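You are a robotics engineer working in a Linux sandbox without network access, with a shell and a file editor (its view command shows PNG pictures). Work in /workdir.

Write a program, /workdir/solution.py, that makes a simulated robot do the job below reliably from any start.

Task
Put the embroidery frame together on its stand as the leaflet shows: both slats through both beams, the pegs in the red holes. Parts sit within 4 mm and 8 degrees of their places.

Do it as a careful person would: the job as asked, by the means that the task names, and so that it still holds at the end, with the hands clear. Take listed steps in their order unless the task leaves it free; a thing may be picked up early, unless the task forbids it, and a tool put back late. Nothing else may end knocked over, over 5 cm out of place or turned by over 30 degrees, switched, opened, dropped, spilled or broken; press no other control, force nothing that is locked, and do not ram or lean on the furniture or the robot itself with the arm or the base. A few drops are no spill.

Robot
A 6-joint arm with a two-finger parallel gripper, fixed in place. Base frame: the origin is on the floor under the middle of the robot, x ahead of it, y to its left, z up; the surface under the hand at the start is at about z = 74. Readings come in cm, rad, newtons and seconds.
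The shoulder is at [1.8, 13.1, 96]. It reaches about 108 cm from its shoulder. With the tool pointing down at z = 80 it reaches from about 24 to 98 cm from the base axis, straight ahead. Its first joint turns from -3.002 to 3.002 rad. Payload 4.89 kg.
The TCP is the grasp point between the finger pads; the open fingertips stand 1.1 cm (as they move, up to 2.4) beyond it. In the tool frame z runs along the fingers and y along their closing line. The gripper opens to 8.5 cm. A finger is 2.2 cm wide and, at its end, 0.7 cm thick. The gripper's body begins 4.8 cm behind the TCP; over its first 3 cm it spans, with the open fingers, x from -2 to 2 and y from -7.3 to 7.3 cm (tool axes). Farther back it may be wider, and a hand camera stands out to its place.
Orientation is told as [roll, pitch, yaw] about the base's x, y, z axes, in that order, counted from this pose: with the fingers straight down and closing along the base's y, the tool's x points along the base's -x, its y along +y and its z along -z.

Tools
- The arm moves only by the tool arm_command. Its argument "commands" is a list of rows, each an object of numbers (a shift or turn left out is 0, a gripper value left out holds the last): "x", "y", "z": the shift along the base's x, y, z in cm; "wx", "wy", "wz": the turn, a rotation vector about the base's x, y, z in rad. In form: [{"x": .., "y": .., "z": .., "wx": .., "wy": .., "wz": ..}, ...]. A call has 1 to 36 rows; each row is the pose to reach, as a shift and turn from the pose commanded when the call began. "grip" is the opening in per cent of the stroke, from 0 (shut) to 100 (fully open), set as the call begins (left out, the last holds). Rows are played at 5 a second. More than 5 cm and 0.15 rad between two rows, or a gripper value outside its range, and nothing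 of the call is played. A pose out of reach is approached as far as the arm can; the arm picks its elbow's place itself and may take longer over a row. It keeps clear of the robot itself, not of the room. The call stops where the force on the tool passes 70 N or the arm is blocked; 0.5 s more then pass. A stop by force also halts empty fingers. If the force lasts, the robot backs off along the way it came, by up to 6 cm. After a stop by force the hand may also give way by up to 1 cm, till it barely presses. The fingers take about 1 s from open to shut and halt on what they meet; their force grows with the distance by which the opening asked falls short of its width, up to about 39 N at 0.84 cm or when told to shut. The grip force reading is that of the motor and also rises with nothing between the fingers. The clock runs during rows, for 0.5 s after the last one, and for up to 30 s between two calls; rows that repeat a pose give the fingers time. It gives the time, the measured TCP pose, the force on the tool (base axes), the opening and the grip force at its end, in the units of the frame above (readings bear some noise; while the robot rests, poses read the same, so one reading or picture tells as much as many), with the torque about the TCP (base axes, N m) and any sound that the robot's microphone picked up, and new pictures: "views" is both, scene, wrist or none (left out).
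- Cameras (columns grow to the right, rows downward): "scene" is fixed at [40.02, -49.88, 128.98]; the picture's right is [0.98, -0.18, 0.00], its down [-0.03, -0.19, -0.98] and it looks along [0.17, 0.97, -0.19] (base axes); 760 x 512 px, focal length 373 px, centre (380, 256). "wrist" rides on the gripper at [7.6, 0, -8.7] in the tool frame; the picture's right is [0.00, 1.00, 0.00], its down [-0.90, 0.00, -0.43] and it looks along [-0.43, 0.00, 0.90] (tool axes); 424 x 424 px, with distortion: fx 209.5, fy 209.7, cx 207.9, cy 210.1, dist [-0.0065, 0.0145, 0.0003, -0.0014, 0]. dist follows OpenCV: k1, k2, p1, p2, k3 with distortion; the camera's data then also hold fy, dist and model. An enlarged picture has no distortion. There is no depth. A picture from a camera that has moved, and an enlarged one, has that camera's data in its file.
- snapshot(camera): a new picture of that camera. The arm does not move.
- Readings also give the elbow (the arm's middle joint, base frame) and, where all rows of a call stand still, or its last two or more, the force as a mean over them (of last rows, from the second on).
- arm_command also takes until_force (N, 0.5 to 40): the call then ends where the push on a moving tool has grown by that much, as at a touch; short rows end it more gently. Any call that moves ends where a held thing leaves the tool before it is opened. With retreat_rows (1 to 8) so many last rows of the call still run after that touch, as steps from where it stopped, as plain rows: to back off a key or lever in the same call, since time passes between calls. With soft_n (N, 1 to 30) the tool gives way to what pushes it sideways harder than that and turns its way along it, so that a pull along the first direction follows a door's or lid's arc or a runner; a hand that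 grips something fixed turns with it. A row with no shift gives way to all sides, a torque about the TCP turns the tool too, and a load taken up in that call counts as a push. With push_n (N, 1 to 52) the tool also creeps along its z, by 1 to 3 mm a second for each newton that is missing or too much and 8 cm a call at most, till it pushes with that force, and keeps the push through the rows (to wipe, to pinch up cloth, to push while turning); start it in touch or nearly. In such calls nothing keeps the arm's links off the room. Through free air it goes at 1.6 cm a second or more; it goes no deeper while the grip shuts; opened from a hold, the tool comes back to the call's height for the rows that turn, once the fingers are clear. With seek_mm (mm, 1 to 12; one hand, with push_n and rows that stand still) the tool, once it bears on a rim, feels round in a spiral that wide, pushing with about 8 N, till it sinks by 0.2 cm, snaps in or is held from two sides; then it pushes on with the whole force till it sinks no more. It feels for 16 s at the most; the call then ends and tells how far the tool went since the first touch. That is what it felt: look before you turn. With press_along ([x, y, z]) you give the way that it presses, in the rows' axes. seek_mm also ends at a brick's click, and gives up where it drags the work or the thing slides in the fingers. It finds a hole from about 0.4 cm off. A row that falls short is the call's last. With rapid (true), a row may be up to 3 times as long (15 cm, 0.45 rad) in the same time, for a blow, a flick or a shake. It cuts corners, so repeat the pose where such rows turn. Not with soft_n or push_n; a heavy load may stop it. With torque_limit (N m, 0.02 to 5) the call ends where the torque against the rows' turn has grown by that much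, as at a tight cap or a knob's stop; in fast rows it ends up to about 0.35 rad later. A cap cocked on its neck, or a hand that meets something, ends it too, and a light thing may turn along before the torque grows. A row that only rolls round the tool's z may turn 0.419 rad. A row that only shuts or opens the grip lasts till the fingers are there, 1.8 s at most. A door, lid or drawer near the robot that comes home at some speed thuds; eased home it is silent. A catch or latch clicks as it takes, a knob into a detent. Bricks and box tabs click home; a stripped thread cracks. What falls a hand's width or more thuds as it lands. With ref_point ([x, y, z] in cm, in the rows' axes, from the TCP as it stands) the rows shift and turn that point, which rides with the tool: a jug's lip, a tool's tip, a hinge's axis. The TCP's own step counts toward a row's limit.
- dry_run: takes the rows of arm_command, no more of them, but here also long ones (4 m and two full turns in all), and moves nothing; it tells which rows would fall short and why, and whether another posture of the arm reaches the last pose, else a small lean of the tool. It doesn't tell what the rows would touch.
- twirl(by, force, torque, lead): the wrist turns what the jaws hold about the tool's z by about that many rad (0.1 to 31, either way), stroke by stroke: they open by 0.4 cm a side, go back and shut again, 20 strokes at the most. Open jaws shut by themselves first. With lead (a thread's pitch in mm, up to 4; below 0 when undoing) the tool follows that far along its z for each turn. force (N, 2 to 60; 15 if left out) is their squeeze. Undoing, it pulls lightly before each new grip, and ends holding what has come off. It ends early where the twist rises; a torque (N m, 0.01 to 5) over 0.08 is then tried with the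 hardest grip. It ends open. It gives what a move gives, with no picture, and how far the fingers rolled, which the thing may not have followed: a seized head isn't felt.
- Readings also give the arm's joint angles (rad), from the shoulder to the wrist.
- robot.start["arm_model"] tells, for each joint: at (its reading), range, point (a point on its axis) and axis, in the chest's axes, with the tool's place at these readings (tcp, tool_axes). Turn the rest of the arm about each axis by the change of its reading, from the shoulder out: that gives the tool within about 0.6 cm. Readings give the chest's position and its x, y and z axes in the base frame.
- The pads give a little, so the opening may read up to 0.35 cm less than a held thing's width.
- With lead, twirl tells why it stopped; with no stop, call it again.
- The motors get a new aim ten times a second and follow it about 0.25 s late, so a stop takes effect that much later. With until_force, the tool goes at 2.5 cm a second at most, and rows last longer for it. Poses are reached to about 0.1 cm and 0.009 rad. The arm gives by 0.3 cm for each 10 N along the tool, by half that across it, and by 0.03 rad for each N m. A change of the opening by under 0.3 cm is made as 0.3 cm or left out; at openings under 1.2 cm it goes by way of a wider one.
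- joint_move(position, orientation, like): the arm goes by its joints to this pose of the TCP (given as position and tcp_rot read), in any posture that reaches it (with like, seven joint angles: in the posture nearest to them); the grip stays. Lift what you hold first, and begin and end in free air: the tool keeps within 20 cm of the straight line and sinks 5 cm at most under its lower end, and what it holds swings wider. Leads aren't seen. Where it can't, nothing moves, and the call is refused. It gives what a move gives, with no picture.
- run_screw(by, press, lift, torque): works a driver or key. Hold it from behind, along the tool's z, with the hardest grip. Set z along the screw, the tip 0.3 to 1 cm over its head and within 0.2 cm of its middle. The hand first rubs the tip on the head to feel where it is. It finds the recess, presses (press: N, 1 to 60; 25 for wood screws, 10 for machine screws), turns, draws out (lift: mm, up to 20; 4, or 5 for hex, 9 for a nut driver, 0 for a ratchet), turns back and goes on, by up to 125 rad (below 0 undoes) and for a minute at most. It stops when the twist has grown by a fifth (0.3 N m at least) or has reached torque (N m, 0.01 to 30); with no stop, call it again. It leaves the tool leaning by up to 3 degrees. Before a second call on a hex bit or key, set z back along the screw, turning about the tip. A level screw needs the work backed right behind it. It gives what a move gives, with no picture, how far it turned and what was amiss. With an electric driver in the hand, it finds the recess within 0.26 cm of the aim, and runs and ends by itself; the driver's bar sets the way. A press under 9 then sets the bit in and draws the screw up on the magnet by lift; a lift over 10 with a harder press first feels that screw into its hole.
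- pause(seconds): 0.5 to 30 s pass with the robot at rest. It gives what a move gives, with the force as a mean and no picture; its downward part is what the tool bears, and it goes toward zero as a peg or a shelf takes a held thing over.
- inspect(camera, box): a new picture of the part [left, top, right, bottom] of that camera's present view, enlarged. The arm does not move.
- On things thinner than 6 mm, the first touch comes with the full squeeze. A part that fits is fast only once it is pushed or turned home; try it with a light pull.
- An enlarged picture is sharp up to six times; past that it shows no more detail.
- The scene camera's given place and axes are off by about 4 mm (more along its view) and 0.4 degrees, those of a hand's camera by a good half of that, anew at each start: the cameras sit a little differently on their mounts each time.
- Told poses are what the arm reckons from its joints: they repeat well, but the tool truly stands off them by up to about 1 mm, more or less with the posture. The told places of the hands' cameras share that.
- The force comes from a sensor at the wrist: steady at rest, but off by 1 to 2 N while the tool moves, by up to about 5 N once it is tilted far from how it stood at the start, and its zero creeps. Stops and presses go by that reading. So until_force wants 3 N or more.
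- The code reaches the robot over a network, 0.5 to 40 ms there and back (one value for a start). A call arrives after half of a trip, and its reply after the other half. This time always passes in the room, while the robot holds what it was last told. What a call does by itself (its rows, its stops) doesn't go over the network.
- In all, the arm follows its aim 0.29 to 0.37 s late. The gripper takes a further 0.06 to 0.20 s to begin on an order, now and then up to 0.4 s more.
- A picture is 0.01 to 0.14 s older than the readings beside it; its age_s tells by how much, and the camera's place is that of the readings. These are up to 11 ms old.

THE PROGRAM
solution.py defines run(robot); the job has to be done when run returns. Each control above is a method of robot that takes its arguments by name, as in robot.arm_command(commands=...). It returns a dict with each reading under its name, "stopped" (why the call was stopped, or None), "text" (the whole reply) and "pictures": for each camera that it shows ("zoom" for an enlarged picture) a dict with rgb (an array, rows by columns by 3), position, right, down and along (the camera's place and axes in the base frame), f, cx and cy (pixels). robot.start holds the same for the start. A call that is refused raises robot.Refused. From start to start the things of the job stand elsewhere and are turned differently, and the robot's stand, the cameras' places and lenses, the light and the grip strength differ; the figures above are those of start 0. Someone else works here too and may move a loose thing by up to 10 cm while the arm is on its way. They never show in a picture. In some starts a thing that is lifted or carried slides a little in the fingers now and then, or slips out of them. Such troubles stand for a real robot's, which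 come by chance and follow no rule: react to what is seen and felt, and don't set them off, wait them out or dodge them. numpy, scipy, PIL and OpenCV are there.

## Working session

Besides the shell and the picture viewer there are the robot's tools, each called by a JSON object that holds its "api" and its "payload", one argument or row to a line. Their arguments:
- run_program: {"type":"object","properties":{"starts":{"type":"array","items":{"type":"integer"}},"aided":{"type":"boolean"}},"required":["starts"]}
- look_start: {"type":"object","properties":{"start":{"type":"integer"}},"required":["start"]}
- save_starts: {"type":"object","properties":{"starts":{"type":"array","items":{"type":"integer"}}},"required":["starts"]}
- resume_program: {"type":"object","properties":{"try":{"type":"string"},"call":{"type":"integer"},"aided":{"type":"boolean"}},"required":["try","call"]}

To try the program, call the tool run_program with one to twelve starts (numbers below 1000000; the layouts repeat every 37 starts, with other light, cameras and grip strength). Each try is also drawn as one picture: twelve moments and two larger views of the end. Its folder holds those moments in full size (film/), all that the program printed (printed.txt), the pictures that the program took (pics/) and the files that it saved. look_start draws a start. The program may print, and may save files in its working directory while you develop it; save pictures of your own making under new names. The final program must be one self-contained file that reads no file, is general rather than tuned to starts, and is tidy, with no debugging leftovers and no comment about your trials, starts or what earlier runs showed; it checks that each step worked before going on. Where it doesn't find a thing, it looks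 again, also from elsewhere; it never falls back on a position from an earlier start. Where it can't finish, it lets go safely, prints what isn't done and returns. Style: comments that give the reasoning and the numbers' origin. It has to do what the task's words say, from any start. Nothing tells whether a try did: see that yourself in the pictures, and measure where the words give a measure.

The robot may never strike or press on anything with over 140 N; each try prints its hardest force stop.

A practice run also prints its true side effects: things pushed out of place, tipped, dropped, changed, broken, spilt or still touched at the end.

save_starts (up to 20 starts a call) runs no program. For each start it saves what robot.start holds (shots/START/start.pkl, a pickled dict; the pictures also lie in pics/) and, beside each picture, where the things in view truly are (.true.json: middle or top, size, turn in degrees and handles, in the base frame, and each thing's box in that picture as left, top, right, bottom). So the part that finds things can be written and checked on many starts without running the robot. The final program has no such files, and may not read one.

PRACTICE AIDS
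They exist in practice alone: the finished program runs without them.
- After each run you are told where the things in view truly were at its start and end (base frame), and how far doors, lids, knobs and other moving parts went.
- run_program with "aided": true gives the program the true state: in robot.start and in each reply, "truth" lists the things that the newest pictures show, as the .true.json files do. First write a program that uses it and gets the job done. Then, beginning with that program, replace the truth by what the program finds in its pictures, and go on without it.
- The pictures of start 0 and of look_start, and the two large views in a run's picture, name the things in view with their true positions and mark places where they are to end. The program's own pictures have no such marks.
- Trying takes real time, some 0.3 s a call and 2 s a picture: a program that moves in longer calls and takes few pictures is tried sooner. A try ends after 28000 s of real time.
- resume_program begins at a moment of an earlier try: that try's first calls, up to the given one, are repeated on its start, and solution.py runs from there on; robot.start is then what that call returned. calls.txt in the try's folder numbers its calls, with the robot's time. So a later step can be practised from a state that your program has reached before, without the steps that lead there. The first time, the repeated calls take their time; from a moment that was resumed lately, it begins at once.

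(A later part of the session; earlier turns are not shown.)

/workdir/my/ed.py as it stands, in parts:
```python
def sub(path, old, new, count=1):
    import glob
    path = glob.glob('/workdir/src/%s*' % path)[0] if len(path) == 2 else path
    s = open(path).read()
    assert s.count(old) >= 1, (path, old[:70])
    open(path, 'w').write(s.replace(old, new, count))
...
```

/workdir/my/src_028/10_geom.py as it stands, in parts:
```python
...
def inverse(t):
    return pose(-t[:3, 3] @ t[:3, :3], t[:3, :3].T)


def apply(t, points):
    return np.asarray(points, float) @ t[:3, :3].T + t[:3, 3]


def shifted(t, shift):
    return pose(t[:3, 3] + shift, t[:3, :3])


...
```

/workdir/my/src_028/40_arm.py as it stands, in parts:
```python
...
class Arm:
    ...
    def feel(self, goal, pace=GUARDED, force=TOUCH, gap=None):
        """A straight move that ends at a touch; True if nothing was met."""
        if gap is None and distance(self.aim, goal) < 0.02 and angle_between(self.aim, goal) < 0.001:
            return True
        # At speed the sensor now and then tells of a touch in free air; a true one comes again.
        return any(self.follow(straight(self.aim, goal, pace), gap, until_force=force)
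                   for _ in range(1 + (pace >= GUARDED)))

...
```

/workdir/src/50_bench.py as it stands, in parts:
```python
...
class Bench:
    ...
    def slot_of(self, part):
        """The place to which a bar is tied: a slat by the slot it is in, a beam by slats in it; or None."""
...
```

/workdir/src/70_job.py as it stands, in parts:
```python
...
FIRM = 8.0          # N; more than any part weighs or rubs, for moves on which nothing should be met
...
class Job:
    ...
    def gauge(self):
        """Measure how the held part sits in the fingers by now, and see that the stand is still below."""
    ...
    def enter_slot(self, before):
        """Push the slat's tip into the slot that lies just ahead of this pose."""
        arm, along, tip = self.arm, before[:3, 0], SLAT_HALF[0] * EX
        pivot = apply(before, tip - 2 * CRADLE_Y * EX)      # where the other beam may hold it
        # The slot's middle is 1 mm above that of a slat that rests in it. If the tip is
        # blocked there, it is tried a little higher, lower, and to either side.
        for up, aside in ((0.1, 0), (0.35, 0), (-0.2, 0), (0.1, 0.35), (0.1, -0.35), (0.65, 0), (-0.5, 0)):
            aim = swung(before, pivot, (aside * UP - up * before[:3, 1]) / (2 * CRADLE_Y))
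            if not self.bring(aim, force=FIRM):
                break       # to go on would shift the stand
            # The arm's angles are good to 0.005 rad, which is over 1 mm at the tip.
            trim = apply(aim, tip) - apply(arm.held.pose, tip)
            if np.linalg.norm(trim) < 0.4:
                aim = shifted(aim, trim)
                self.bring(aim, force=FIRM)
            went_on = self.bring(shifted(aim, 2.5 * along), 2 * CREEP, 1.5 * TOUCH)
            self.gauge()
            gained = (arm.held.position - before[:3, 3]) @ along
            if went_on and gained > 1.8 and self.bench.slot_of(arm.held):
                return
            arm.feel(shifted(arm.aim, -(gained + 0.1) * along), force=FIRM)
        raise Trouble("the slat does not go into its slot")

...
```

```bash
cd /workdir && cp -r src my/src_036 && python - <<'E'
import sys; sys.path.insert(0,'my')
from ed import *
sub('70','''            gained = (arm.held.position - before[:3, 3]) @ along
            if went_on and gained > 1.8 and self.bench.slot_of(arm.held):
                return
            arm.feel(shifted(arm.aim, -(gained + 0.1) * along), force=FIRM)
''','''            # A blocked slat may turn in the fingers and pass over or under the beam; then its height is wrong.
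            gained, _, risen = apply(inverse(before), arm.held.position)
            if went_on and gained > 1.8 and abs(risen) < 0.3 and self.bench.slot_of(arm.held):
                return
            arm.feel(shifted(arm.aim, -(gained + 0.1) * along), force=FIRM)
            self.gauge()
''')
E
cat src/10_geom.py src/20_shapes.py
```

```text
"""Put the embroidery frame together on its stand, in the leaflet's order.

1. Both beams go into the stand's cradles, blue strip up.
2. Each slat is pushed through both beams, till it stands out evenly.
3. The four pegs go into the red holes.

Everything is found with the hand's camera: its colours tell what a thing is, and its
outline, matched to the edges in the picture, tells how it lies. Grips and ways are
chosen against a model of the hand and of all that was seen, and near anything the arm
moves so that it stops at a touch. A part is measured before the fingers close and again
before it is fitted, and the whole frame is measured after each part. When something is
not as expected, as after a slip or when somebody has moved a thing, the hand is emptied,
the table is surveyed anew, and the job goes on from what is seen then.
"""

import collections
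import contextlib
import functools
import itertools

import cv2
import numpy as np
from scipy.ndimage import gaussian_filter1d
from scipy.spatial import ConvexHull
from scipy.spatial.transform import Rotation

# ----------------------------------------------------------------------------
# Geometry. Lengths are cm, angles rad, and a pose is a 4 x 4 matrix.
# ----------------------------------------------------------------------------

EX, EY, UP = np.eye(3)


def unit(v):
    return np.asarray(v, float) / max(np.linalg.norm(v), 1e-12)


def heading(angle):
    return np.array([np.cos(angle), np.sin(angle), 0.0])


def bearing(v):
    return np.arctan2(v[1], v[0])


def rot(rotvec):
    return cv2.Rodrigues(np.asarray(rotvec, float))[0]


def rotvec(matrix):
    return Rotation.from_matrix(matrix[:3, :3]).as_rotvec()


def pose(position=(0, 0, 0), rotation=np.eye(3)):
    t = np.eye(4)
    t[:3, :3], t[:3, 3] = rotation, position
    return t


def flat_pose(position, yaw):
    return pose(position, rot(yaw * UP))


def inverse(t):
    return pose(-t[:3, 3] @ t[:3, :3], t[:3, :3].T)


def apply(t, points):
    return np.asarray(points, float) @ t[:3, :3].T + t[:3, 3]


def shifted(t, shift):
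    return pose(t[:3, 3] + shift, t[:3, :3])


def nudged(t, step):
    """The pose after a shift and a turn (six numbers) in its own axes."""
    return t @ pose(step[:3], rot(step[3:]))


def swung(t, centre, turn):
    """The pose after a turn (a rotation vector) about a point."""
    return pose(centre, rot(turn)) @ shifted(t, -centre)


def reversed_ends(t):
    """The same place for a bar whose two ends are alike."""
    return t @ np.diag([-1.0, -1.0, 1.0, 1.0])


def wrapped(angle):
    return (angle + np.pi) % (2 * np.pi) - np.pi


def turn_between(a, b):
    """The shortest rotation that takes direction a to direction b."""
    axis = np.cross(a, b)
    return rot(unit(axis) * np.arctan2(np.linalg.norm(axis), np.dot(a, b)))


def distance(a, b):
    return np.linalg.norm(a[:3, 3] - b[:3, 3])


def angle_between(a, b):
    return np.linalg.norm(rotvec(a[:3, :3].T @ b[:3, :3]))


def corners(box):
    """A box is ((x0, x1), (y0, y1), (z0, z1))."""
    return np.array(list(itertools.product(*box)), float)


def lattice(ends, spacing):
    """Points that fill a solid with eight corners, listed in the order of corners()."""
    cube = np.reshape(ends, (2, 2, 2, 3))
    shares = [np.linspace(0, 1, 1 + max(1, int(np.ceil(
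        np.linalg.norm(np.diff(cube, axis=k), axis=3).max() / spacing)))) for k in range(3)]
    return np.einsum("ai,bj,ck,ijkn->abcn", *[np.c_[1 - s, s] for s in shares], cube).reshape(-1, 3)


# ----------------------------------------------------------------------------
# The kit. All sizes were measured in enlarged pictures of the hand camera.
# ----------------------------------------------------------------------------

OTHER, GREEN, WOOD, BROWN, RED, BLUE, WHITE, HAND = range(8)

TABLE_Z = 74.0          # as the task tells it
BEAM_HALF = np.array([13.0, 1.5, 1.55])
SLAT_HALF = np.array([15.0, 1.3, 0.4])
CRADLE_Y = 8.45         # the beams lie this far to either side of the stand's middle
CRADLE_FLOOR = 4.0      # above the table; the cradles' walls are 1.2 higher
CRADLE_WALL = 1.2
BEAM_TOP = CRADLE_FLOOR + 2 * BEAM_HALF[2]
SLOT_X = 8.1            # slots from the beam's middle, at half its height
SLOT_FLOOR = CRADLE_FLOOR + BEAM_HALF[2] - SLAT_HALF[2]
RING_X = 6.2            # red holes from the slat's middle
PEG_RADIUS = 0.7
PEG_HEAD = 3.0
PEG_PIN = 1.6


class Patch:
    """A convex piece of one colour; its outline is what a picture is matched to."""

    def __init__(self, colour, points, rounding=0.0, painted=False):
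        self.colour, self.points = colour, np.asarray(points, float)
        self.rounding = rounding    # radius of its edges, around the points
        self.painted = painted      # lies on the top face and shows from above only


class Shape:
    """How a kind of thing looks (patches) and what room it takes (boxes)."""

    def __init__(self, name, patches, boxes):
        self.name, self.patches, self.boxes = name, patches, np.array(boxes, float)
        self.colour = patches[0].colour
        self.filling = np.vstack([lattice(corners(box), 0.8) for box in self.boxes])
        self.bounds = np.array([self.boxes[:, :, 0].min(0), self.boxes[:, :, 1].max(0)])


def circle(radius, count=40):
    return radius * np.array([heading(a) for a in np.arange(count) * 2 * np.pi / count])


def rounded_box(colour, box, radius):
    return Patch(colour, corners(np.array(box) + [radius, -radius]), radius)


def bar(stations):
    """Corners of cross sections (x, half width, half height) along a bar."""
    return np.vstack([corners(((x,), (-w, w), (-h, h))) for x, w, h in stations])


def turned(stations):
    """Points on circles (x, radius) about the x axis."""
    return np.vstack([np.roll(circle(r), 1, axis=1) + x * EX for x, r in stations])


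def centred(half):
    return [(-h, h) for h in half]


# Long things run along their x. Sections in between keep an outline whole when
# one end of a held bar lies behind the camera.
BEAM = Shape("beam", [
    Patch(WOOD, bar([(x, *BEAM_HALF[1:]) for x in np.linspace(-13, 13, 5)])),
    Patch(BLUE, corners(((-6, 6), (-1, 1), (BEAM_HALF[2] + 0.05,))), painted=True),
], [centred(BEAM_HALF)])

SLAT = Shape("slat", [
    Patch(WOOD, bar([(x, *SLAT_HALF[1:]) for x in np.linspace(-13.8, 13.8, 7)]
                    + [(x, 0.95, 0.22) for x in (-15, 15)])),
    *[Patch(RED, circle(0.94) + (x, 0, 0.41), painted=True) for x in (-RING_X, RING_X)],
], [centred(SLAT_HALF)])

# A bar that was dropped may come to lie on the wrong side. A slat has its rings on both faces.
TOPPLED_BEAM, SLAT_ON_EDGE = (
    Shape(name, [Patch(WOOD, shape.patches[0].points[:, [0, 2, 1]])], shape.boxes[:, [0, 2, 1]])
    for name, shape in (("toppled beam", BEAM), ("slat on edge", SLAT)))
RIGHTED = {TOPPLED_BEAM: BEAM, SLAT_ON_EDGE: SLAT}

# A peg's origin is at its shoulder, and its pin points along x.
PEG = Shape("peg", [
    Patch(RED, turned([(-PEG_HEAD, 0.5), (0.3 - PEG_HEAD, PEG_RADIUS), (0, PEG_RADIUS)])),
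    Patch(RED, turned([(0, 0.3), (PEG_PIN - 0.25, 0.3), (PEG_PIN, 0.18)])),
], [((-PEG_HEAD, 0), (-0.7, 0.7), (-0.7, 0.7)), ((0, PEG_PIN), (-0.3, 0.3), (-0.3, 0.3))])

# The things below have their origin on the table. The beams run along the stand's x.
STAND_PLATE = ((-14.83, 14.83), (-11.5, 11.5), (0, 2.0))
STAND_POSTS = [(sorted((11.15 * a, 14.17 * a)), (y - 2.55, y + 2.55), (2.0, CRADLE_FLOOR + CRADLE_WALL))
               for a in (-1, 1) for y in (-CRADLE_Y, CRADLE_Y)]
STAND = Shape("stand", [rounded_box(BROWN, STAND_PLATE, 0.3)]
              + [rounded_box(BROWN, post, 0.05) for post in STAND_POSTS],
              [STAND_PLATE] + STAND_POSTS)

BLOCK_BOX = ((-10, 10), (-2.5, 2.5), (0, 2))
BLOCK = Shape("peg block", [rounded_box(BROWN, BLOCK_BOX, 0.02)], [BLOCK_BOX])

REST_BOXES = [((-10, 10), (-7.5, 7.5), (0, 0.9))] + [
    ((x - 0.45, x + 0.45), (-7.3, 7.3), (0.9, 1.9)) for x in (-7.9, 7.9)]
REST = Shape("slat rest", [rounded_box(BROWN, box, 0.05) for box in REST_BOXES], REST_BOXES)

# The leaflet leans back by 30 degrees from its front edge (x); y points to its back.
LEAFLET = Shape("leaflet", [
    Patch(WHITE, [(x, y, z) for x in (-20.6, 20.6) for y, z in ((0, 0), (15, 25.6))]),
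], [((-20.6, 20.6), (15 * k / 10, 18), (2.56 * k, 2.56 * (k + 1))) for k in range(10)])


class Thing:
    def __init__(self, shape, place, slack=None):
        self.shape, self.pose = shape, place
        self.slack = slack              # the ways in which its pose is open to doubt
        self.share = 0.0                # how much of its outline matched when it was found
        self.sharpness = 0.0            # and with how many pixels a cm it was seen

    @property
    def position(self):
        return self.pose[:3, 3]

    @property
    def axis(self):
        return self.pose[:3, 0]

    @property
    def kind(self):
        return RIGHTED.get(self.shape, self.shape)

    def spine(self, with_ends=False):
        """Points along its middle line."""
        points = apply(self.pose, np.outer(np.linspace(*self.shape.bounds[:, 0], 32), EX))
        return points if with_ends else points[1:-1]

    def gap_to(self, points):
        """Each point's distance from the thing, below 0 inside it."""
        local = self.pose[:3, :3].T @ (points - self.position).T
        out = np.maximum(self.shape.boxes[:, :, :1] - local, local - self.shape.boxes[:, :, 1:])
        return (np.linalg.norm(np.maximum(out, 0), axis=1) + np.minimum(out.max(1), 0)).min(0)

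    def entry(self, eye, points):
        """How far along the ray from the eye (1 at its point) the thing begins; inf if missed."""
        start = apply(inverse(self.pose), eye)
        rays = apply(inverse(self.pose), points) - start + 1e-9
        faces = (self.shape.boxes - start[:, None]) / rays[:, None, :, None]
        near, far = faces.min(3).max(2), faces.max(3).min(2)
        return np.where((near < far) & (near > 0), near, np.inf).min(1)


# ----------------------------------------------------------------------------
# The hand, in the tool's axes: the maker's figures, and the rest from pictures.
# ----------------------------------------------------------------------------

FULL_GAP = 8.53
# Where the camera is said to sit; Job.calibrate finds how far it truly is from there.
CAMERA = pose((7.576, 0, -8.718),
              np.array([[0, 1, 0], unit([-0.903, 0, -0.43]), unit([-0.43, 0, 0.903])]).T)


def fingertip(gap):
    """How far the tips stand beyond the TCP: the fingers swing on 5.7 cm links."""
    return np.sqrt(5.715 ** 2 - (gap / 2 - 0.5) ** 2) - 3.25


def hand_pieces(gap):
    """The eight corners of each convex piece of both fingers and the palm."""
    tip, pad = fingertip(gap), gap / 2
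    sections = [corners(((-half, half), (inner, outer), (z,))) for z, half, inner, outer in (
        (tip, 1.1, pad, pad + 0.7), (tip - 1.0, 1.1, pad, pad + 1.3),
        (tip - 3.7, 1.1, pad, pad + 1.3), (tip - 4.0, 2.0, pad, pad + 1.7),
        (tip - 5.6, 2.0, 0.7 * pad, pad + 3.2), (-8.0, 2.0, 0.5, 6.2 + 0.13 * gap))]
    finger = [np.vstack(pair) for pair in zip(sections, sections[1:])]
    palm = corners(((-2.0, 2.0), (-3.0, 3.0), (-5.0, -9.5)))
    return finger + [piece * (1, -1, 1) for piece in finger] + [palm]


@functools.lru_cache(maxsize=None)
def hand_balls(gap):
    """Balls (x, y, z, radius) that stand for the hand; the fingers' ends are drawn finely."""
    groups = [(lattice(piece, 0.45), 0.0) if piece[:, 2].min() > fingertip(gap) - 3.8
              else (lattice(piece, 1.6), 0.3) for piece in hand_pieces(gap)]
    groups += [
        (apply(CAMERA, lattice(corners(((-1.2, 1.2), (-1.2, 1.2), (-2.4, 0))), 1.2)), 0.3),
        (np.linspace((8.1, 0, -9.8), (3.5, 0, -14), 5), 1.2),                       # its strut
        (lattice(corners(((-5.4, -3), (-2.2, 2.2), (-12.3, -8.3))), 1.4), 0.3),     # plug box
        (circle(3.75, 20) - 8.5 * UP, 0.3),
        (np.outer([-12.5, -15, -18, -21], UP), 4.6),
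    ]
    return np.vstack([np.c_[points, np.full(len(points), radius)] for points, radius in groups])
```

```bash
cd /workdir && cat src/60_plans.py
```

```text
# ----------------------------------------------------------------------------
# Choosing how to take a part
# ----------------------------------------------------------------------------

SLAT_START = 25.8       # a slat this far out of its place has its tip just before the first beam
SLAT_REAR = -12.4       # fingers that hold a slat here are still outside the frame when it is home
SNUG = 0.12             # the least room that the fingers are given
# Costs only rank the choices: a grip from straight above, with room all round, costs 0.
DETOUR = 4.4            # what it costs to lay a part by and take it anew


class Hold:
    """A way to hold a part that lies along x, with the tool's pose in the part's axes.

    The pads sit at along and aside, with their lowest corner at depth. The fingers lean
    forward by pitch and sideways by roll, and come askew by skew (degrees; 90 is end to end).
    """

    def __init__(self, shape, cost, along, depth, pitch, roll=0, skew=0, aside=0.0):
        self.cost, self.along = cost, along
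        self.width = np.ptp(shape.bounds[:, int(abs(skew) != 90)])
        pitch, roll, skew, askew = np.radians([pitch, roll, skew, (skew + 45) % 90 - 45])
        fingers, forward = np.sin(pitch) * EX - np.cos(pitch) * UP, np.cos(pitch) * EX + np.sin(pitch) * UP
        # The last 2.2 cm of a pad are a square; this is its middle.
        middle = (depth + 1.1 * (np.cos(pitch) + abs(np.sin(pitch)))) * UP
        tool = pose(middle - (fingertip(self.width) - 1.1) * fingers,
                    np.c_[forward, np.cross(fingers, forward), fingers])
        self.tool = pose((along, aside, 0), rot(roll * EX) @ rot(skew * UP)) @ tool
        self.span = self.width / np.cos(askew) + 2.2 * abs(np.tan(askew))


def by_cost(holds):
    return sorted(holds, key=lambda hold: hold.cost)


# Holds that will do for fitting. A beam is taken near its middle. A slat is taken at its
# rear end; if that would start out of reach, farther forward, and the grip is shifted
# on the way. A peg is taken by its head with the fingers leaning toward the pin, so
# that they still point downward once it is stood up.
FITTING_HOLDS = {
    BEAM: by_cost(Hold(BEAM, abs(along) / 4 + abs(pitch) / 20 + 2 * (depth > 0), along, depth, pitch)
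                  for along in (0, -3, 3, -6, 6) for depth in (-0.25, 0.55) for pitch in (0, 15, -15, 30)),
    SLAT: by_cost(Hold(SLAT, abs(pitch) / 10 + 4 * (depth + 0.9) + (along > SLAT_REAR), along, depth, pitch)
                  for along in (SLAT_REAR, -6) for depth in (-0.9, -0.6, -0.28)
                  for pitch in (0, 10, -10, 20, -20, -28)),
    PEG: by_cost(Hold(PEG, abs(pitch - 50) / 10 + 3 * (along < -2), along, -0.56, pitch)
                 for along in (-2.0, -2.4) for pitch in (50, 43, 57, 36)),
}

# Holds that only serve to bring a part to where it can be taken properly.
FETCHING_HOLDS = {
    shape: by_cost(Hold(shape, abs(along - centre) / 5 + abs(pitch) / 25 + abs(roll) / 10 + abs(skew) % 180 / 10 + k,
                        along, depth, pitch, roll, skew)
                   for along in alongs for k, depth in enumerate(depths) for pitch in (0, 20, -20, 40, -40)
                   for roll in rolls for skew in skews)
    for shape, centre, alongs, depths, rolls, skews in (
        (BEAM, 0, (0, -5, 5, -9, 9), (-0.25, 0.55), (0, 10, -10, 20, -20), (0,)),
        (SLAT, 0, (0, -5, 5, -12.4, 12.4), (-0.9, -0.5, -0.28), (0, 10, -10, 20, -20, 28, -28), (0,)),
        (PEG, -1.5, (-1.5, -0.5, -2.2), (-0.56, -0.35), (0, 7, -7), (0, 25, -25)),
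        (TOPPLED_BEAM, 0, (0, -5, 5), (0.55,), (0, 10, -10, 20, -20), (0, 180)),
        (SLAT_ON_EDGE, 0, (0, -5, 5, -9, 9), (0.0,), (0, 10, -10, 20, -20), (0, 180)))}

# A peg that has rolled up against something leaves no room at its side, but at its ends.
FETCHING_HOLDS[PEG] = by_cost(FETCHING_HOLDS[PEG] + [
    Hold(PEG, 3 + abs(aside) + abs(pitch) / 25, (PEG_PIN - PEG_HEAD) / 2, -0.5, pitch, 0, skew, aside)
    for aside in (0, 0.7, -0.7) for pitch in (0, 20, -20, 40, -40) for skew in (90, -90)])


def lying_frames(part):
    """The poses of a part that look alike and that a hold may be counted from."""
    if part.shape is PEG and abs(part.axis[2]) > 0.8:
        return [nudged(part.pose, (0, 0, 0, turn, 0, 0)) for turn in np.radians(np.arange(0, 360, 30))]
    if part.shape is PEG:
        side = unit(np.cross(UP, part.axis))
        return [pose(part.position, np.c_[part.axis, side, np.cross(part.axis, side)])]
    return [part.pose] + [reversed_ends(part.pose)] * (part.shape not in RIGHTED)


def goal_frames(shape, goal, side):
    """The poses that fill a place. The hand comes to a peg's hole from inside the frame."""
    if shape is PEG:
        return [nudged(goal, (0, 0, 0, np.pi * (side > 0) + turn, 0, 0))
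                for turn in np.radians([0, 15, -15, 28, -28, 40, -40])]
    return [goal, reversed_ends(goal)]


Plan = collections.namedtuple("Plan", "cost frame hold gap way_out goal")


@contextlib.contextmanager
def supposed(part, place):
    """Reckon for a while as if a part lay elsewhere."""
    here, part.pose = part.pose, place
    try:
        yield
    finally:
        part.pose = here


def cost_of(plan):
    return plan.cost if plan else np.inf


def crowding(room):
    """What it costs to work with little room."""
    return 4 * max(0.75 - room, 0) if room > SNUG else np.inf


def straining(tool):
    """What it costs to work near the end of the arm's reach."""
    return 0.3 * max(4 - Posture(tool).spare, 0)


def ways_out(bench, part):
    """Lists of motions after which a part can be lifted: one under the frame is levelled and drawn out."""
    if not bench.is_covered(part):
        return [[]]
    level, found = bench.levelled(part), {}
    raising = level @ inverse(part.pose)
    with supposed(part, level):
        for way, length in bench.slides(part, (2.5, 4, 7, 10, 14, 18, 23, 28)):
            with supposed(part, shifted(level, (length - 1.0) * way)):
                if not bench.is_covered(part):
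                    found.setdefault(tuple(way), [raising, shifted(raising, length * way)])
    return list(found.values())


def ways_to_take(bench, part, hold, exits=([],)):
    """A plan, as yet without a goal, for each way round that a hold can be had and one of the exits followed."""
    for frame in lying_frames(part):
        tool, shut, (room, gap) = frame @ hold.tool, bulk(hold.span), (-np.inf, None)
        if Posture(tool).spare < 0.5:
            continue
        for play in (0.8, 0.5, 0.25):
            opening = hold.span + 2 * play
            if room < play:
                room, gap = max((room, gap), (min(play, bench.room_down(tool, bulk(opening), [part])), opening))
        # On the way out and up the fingers are shut, and may not catch on anything either.
        for motions in exits if room > SNUG else ():
            stops = [tool] + [motion @ tool for motion in motions]
            path = [step for a, b in zip(stops, stops[1:]) for step in straight(a, b, 0.8)]
            if min(bench.room_along(path, shut, [part]), bench.room_down(stops[-1], shut, [part])) >= 0:
                cost = hold.cost + crowding(room) + straining(tool) + 2 * bench.failures_at(tool)
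                yield Plan(cost, frame, hold, gap, [motion @ frame for motion in motions], None)
                break


def cost_to_leave(bench, part, hold, goal, run_up=0.0):
    """What it costs to bring a held part to its goal, lengthwise for the last run_up, and let go."""
    hand, start = bulk(hold.span + 1.0), shifted(goal @ hold.tool, -run_up * goal[:3, 0])
    tool = shifted(goal @ hold.tool, (SLAT_REAR - hold.along) * bool(run_up) * goal[:3, 0])
    room = bench.room_down(tool, hand, [part])
    if run_up and room > SNUG:
        room = min(room, *(bench.room(step, hand, [part]) for step in straight(start, tool, 3.0)))
    if run_up == SLAT_START and room > SNUG:
        room = min(room, bench.room_down(start, bulk(hold.span, SLAT, inverse(hold.tool)), [part]))
    return crowding(room) + max(straining(tool), straining(start)) + 2 * bench.failures_at(start)


def plan_fitting(bench, part, goals):
    """The best way to take a part and fit it, or None."""
    best, threaded = None, bench.slot_of(part)
    exits = [[bench.levelled(part) @ inverse(part.pose)] * (part.shape is SLAT)] if threaded else ways_out(bench, part)
    for hold in FITTING_HOLDS.get(part.shape, []) if exits else []:
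        if hold.cost >= cost_of(best):
            break
        ways = sorted(ways_to_take(bench, part, hold, exits), key=cost_of)
        for way, goal in itertools.product(ways if threaded else ways[:1], goals):
            run_up = SLAT_START * (part.shape is SLAT)
            if threaded and way.frame[:3, 0] @ goal[:3, 0] < 0:
                continue
            if threaded and run_up:     # it can only slide on from where it is
                run_up = (goal[:3, 3] - way.frame[:3, 3]) @ goal[:3, 0]
                if run_up < hold.along - SLAT_REAR - 1:
                    continue
            cost = way.cost + cost_to_leave(bench, part, hold, goal, run_up)
            if cost < cost_of(best):
                best = way._replace(cost=cost, goal=goal)
    return best


def least_cost(bench, part, goals):
    """What fitting would cost if the part lay as handily as can be."""
    least = np.inf
    for hold, goal in itertools.product(FITTING_HOLDS[part.kind], goals):
        if hold.cost < least:
            least = min(least, hold.cost + cost_to_leave(bench, part, hold, goal, SLAT_START * (part.kind is SLAT)))
    return least


def plan_fetching(bench, part, goals=(), limit=np.inf):
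    """A way to lay a part by, where fitting it then costs less than the limit; or None."""
    ways, exits = [], [] if part.shape is BEAM and bench.slot_of(part) else ways_out(bench, part)
    for hold in FETCHING_HOLDS[part.shape] if exits else []:
        if len(ways) >= 4 and hold.cost >= ways[3].cost:
            break
        ways = sorted(ways + list(ways_to_take(bench, part, hold, exits)), key=cost_of)
    for spot in itertools.islice(bench.free_spots(part), 300 * bool(ways)):
        way = next((way for way in ways[:4] if cost_to_leave(bench, part, way.hold, spot) < 1), None)
        with supposed(part, spot):
            if way and (not goals or part.shape in RIGHTED or cost_of(plan_fitting(bench, part, goals)) < limit):
                return way._replace(goal=spot)
    return None


# The hand comes down at start, goes on to near, sinks by press or till it touches, and makes its stroke.
Shove = collections.namedtuple("Shove", "gap start near press stroke")


def leaning(toward, lean, quarters, roll=0.0):
    """The tool's axes when the fingers lean toward a bearing, and are turned by so many quarters."""
    return rot(toward * UP) @ rot(roll * EX) @ rot(-lean * EY) @ rot(quarters * np.pi / 2 * UP) @ DOWN


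def lowest_edge(rotation, hand):
    points = hand[:, :3] @ rotation.T
    return points[points[:, 2] < points[:, 2].min() + 0.1]


def ways_in(bench, part, hand, near, way, backs):
    """Poses behind near, to which the hand can come down and from which it can slide in."""
    for start in (shifted(near, -back * way) for back in backs):
        if bench.room_along(straight(near, start, 0.8), hand, [part], SNUG) < 0:
            break
        if bench.room_down(start, hand, (), SNUG) > 0 and not bench.failures_at(start):
            yield start


def ways_to_push(bench, part, way, length):
    """Shoves that push a part straight along, low down, with the fingertips."""
    body = apply(part.pose, part.shape.filling)
    target = np.r_[body.mean(0)[:2], body[:, 2].min() + 0.25]
    for aside, lean, quarters in itertools.product((0, 1, -1), (0, 0.5, -0.5, 0.85, 1.05), range(4)):
        # Leaning far, the lower finger of an open hand is a blade that reaches under the frame.
        gap = FULL_GAP if lean > 0.6 and quarters % 2 else 0.0
        hand, rotation = bulk(gap), leaning(bearing(way), lean, quarters)
        edge = lowest_edge(rotation, hand).mean(0) @ rotation
        # Along a wall, the hand keeps a little to the other side and leans that way.
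        rotation = leaning(bearing(way), lean, quarters, -0.25 * aside)
        near = pose(target + aside * 0.7 * np.cross(UP, way) + abs(aside) * 0.25 * UP - rotation @ edge, rotation)
        while part.gap_to(apply(near, hand[:, :3])).min() < 0.1:
            near = shifted(near, -0.2 * way)
        if bench.room_along([near] + straight(near, shifted(near, length * way), 0.8), hand, [part], SNUG) > 0:
            for start in ways_in(bench, part, hand, near, way, (0.5, 2, 4, 7)):
                yield Shove(gap, start, near, 0.0, length * way)


def ways_to_drag(bench, peg, way):
    """Shoves that move a peg under the fingertips, like a pencil; they need no room behind it."""
    hand, across = bulk(0.0), way - (way @ peg.axis) * peg.axis
    # Across itself it rolls, half as far as the fingers go, till it is at their rear edge:
    # so that edge should be well behind it.
    for behind, lean, along, toward, quarters in itertools.product(
            (1.0, 0.45, 0.1), (0, 0.5, 0.85, 1.05), (-1.5, -0.6, -2.2), np.arange(16) * np.pi / 8, range(4)):
        rotation = leaning(bearing(way) + toward, lean, quarters)
        edge = lowest_edge(rotation, hand)
        top = apply(peg.pose, along * EX) + (PEG_RADIUS + 0.2) * UP
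        near = pose(top - edge.mean(0) - (behind + ((edge - edge.mean(0)) @ unit(across)).min()) * across, rotation)
        stroke = (2 * behind + 1.0) * way
        path = (shifted(near, k * stroke - low * UP) for k in (0, 0.5, 1) for low in (0.4, 0))
        if bench.room_along(path, hand, [peg], SNUG) > 0:
            for start in ways_in(bench, peg, hand, near, heading(bearing(way) + toward), (0, 2, 4, 7)):
                # The tips' edges are rounded: the touch comes up to 3 mm lower than square ones would make it.
                yield Shove(0.0, start, near, 0.85, stroke)


def safe_slides(bench, part, lengths):
    """Those that leave a part well on the table, even if it rolls on a little."""
    return ((way, length) for way, length in bench.slides(part, lengths)
            if depth_in(bench.table, part.spine() + length * way).min() > 4)


def plan_dragging(bench, peg):
    """A drag that brings a lying peg more into the open, or None."""
    def openness(way):      # of the room above it, where the hand has to be
        return bench.gaps(np.vstack([peg.spine() + 1.5 * way + rise * UP for rise in (1, 3, 5)]), [peg]).mean()

    # Drawn exactly lengthwise, the fingers would only slide over it.
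    ways = [way for way, _ in safe_slides(bench, peg, (1.5,))
            if abs(way @ peg.axis) < 0.8 and openness(way) > openness(0 * way) + 0.2]
    return next((drag for way in sorted(ways, key=openness, reverse=True)
                 for drag in ways_to_drag(bench, peg, way)), None)


def plan_shoving(bench, part):
    """For a part that the fingers cannot get round: a shove that frees it, or at least shifts it; or None."""
    best = plan_dragging(bench, part) if part.shape is PEG and abs(part.axis[2]) < 0.3 else None
    for way, length in safe_slides(bench, part, () if best or bench.slot_of(part) else (1.2, 2.2, 3.5, 6, 10)):
        push = next(ways_to_push(bench, part, way, length), None)
        best = push or best
        with supposed(part, shifted(part.pose, (length - 0.7) * way)):
            if push and not bench.is_covered(part) and any(
                    any(ways_to_take(bench, part, hold)) for hold in FETCHING_HOLDS[part.shape][:60]):
                return push
    return best
```

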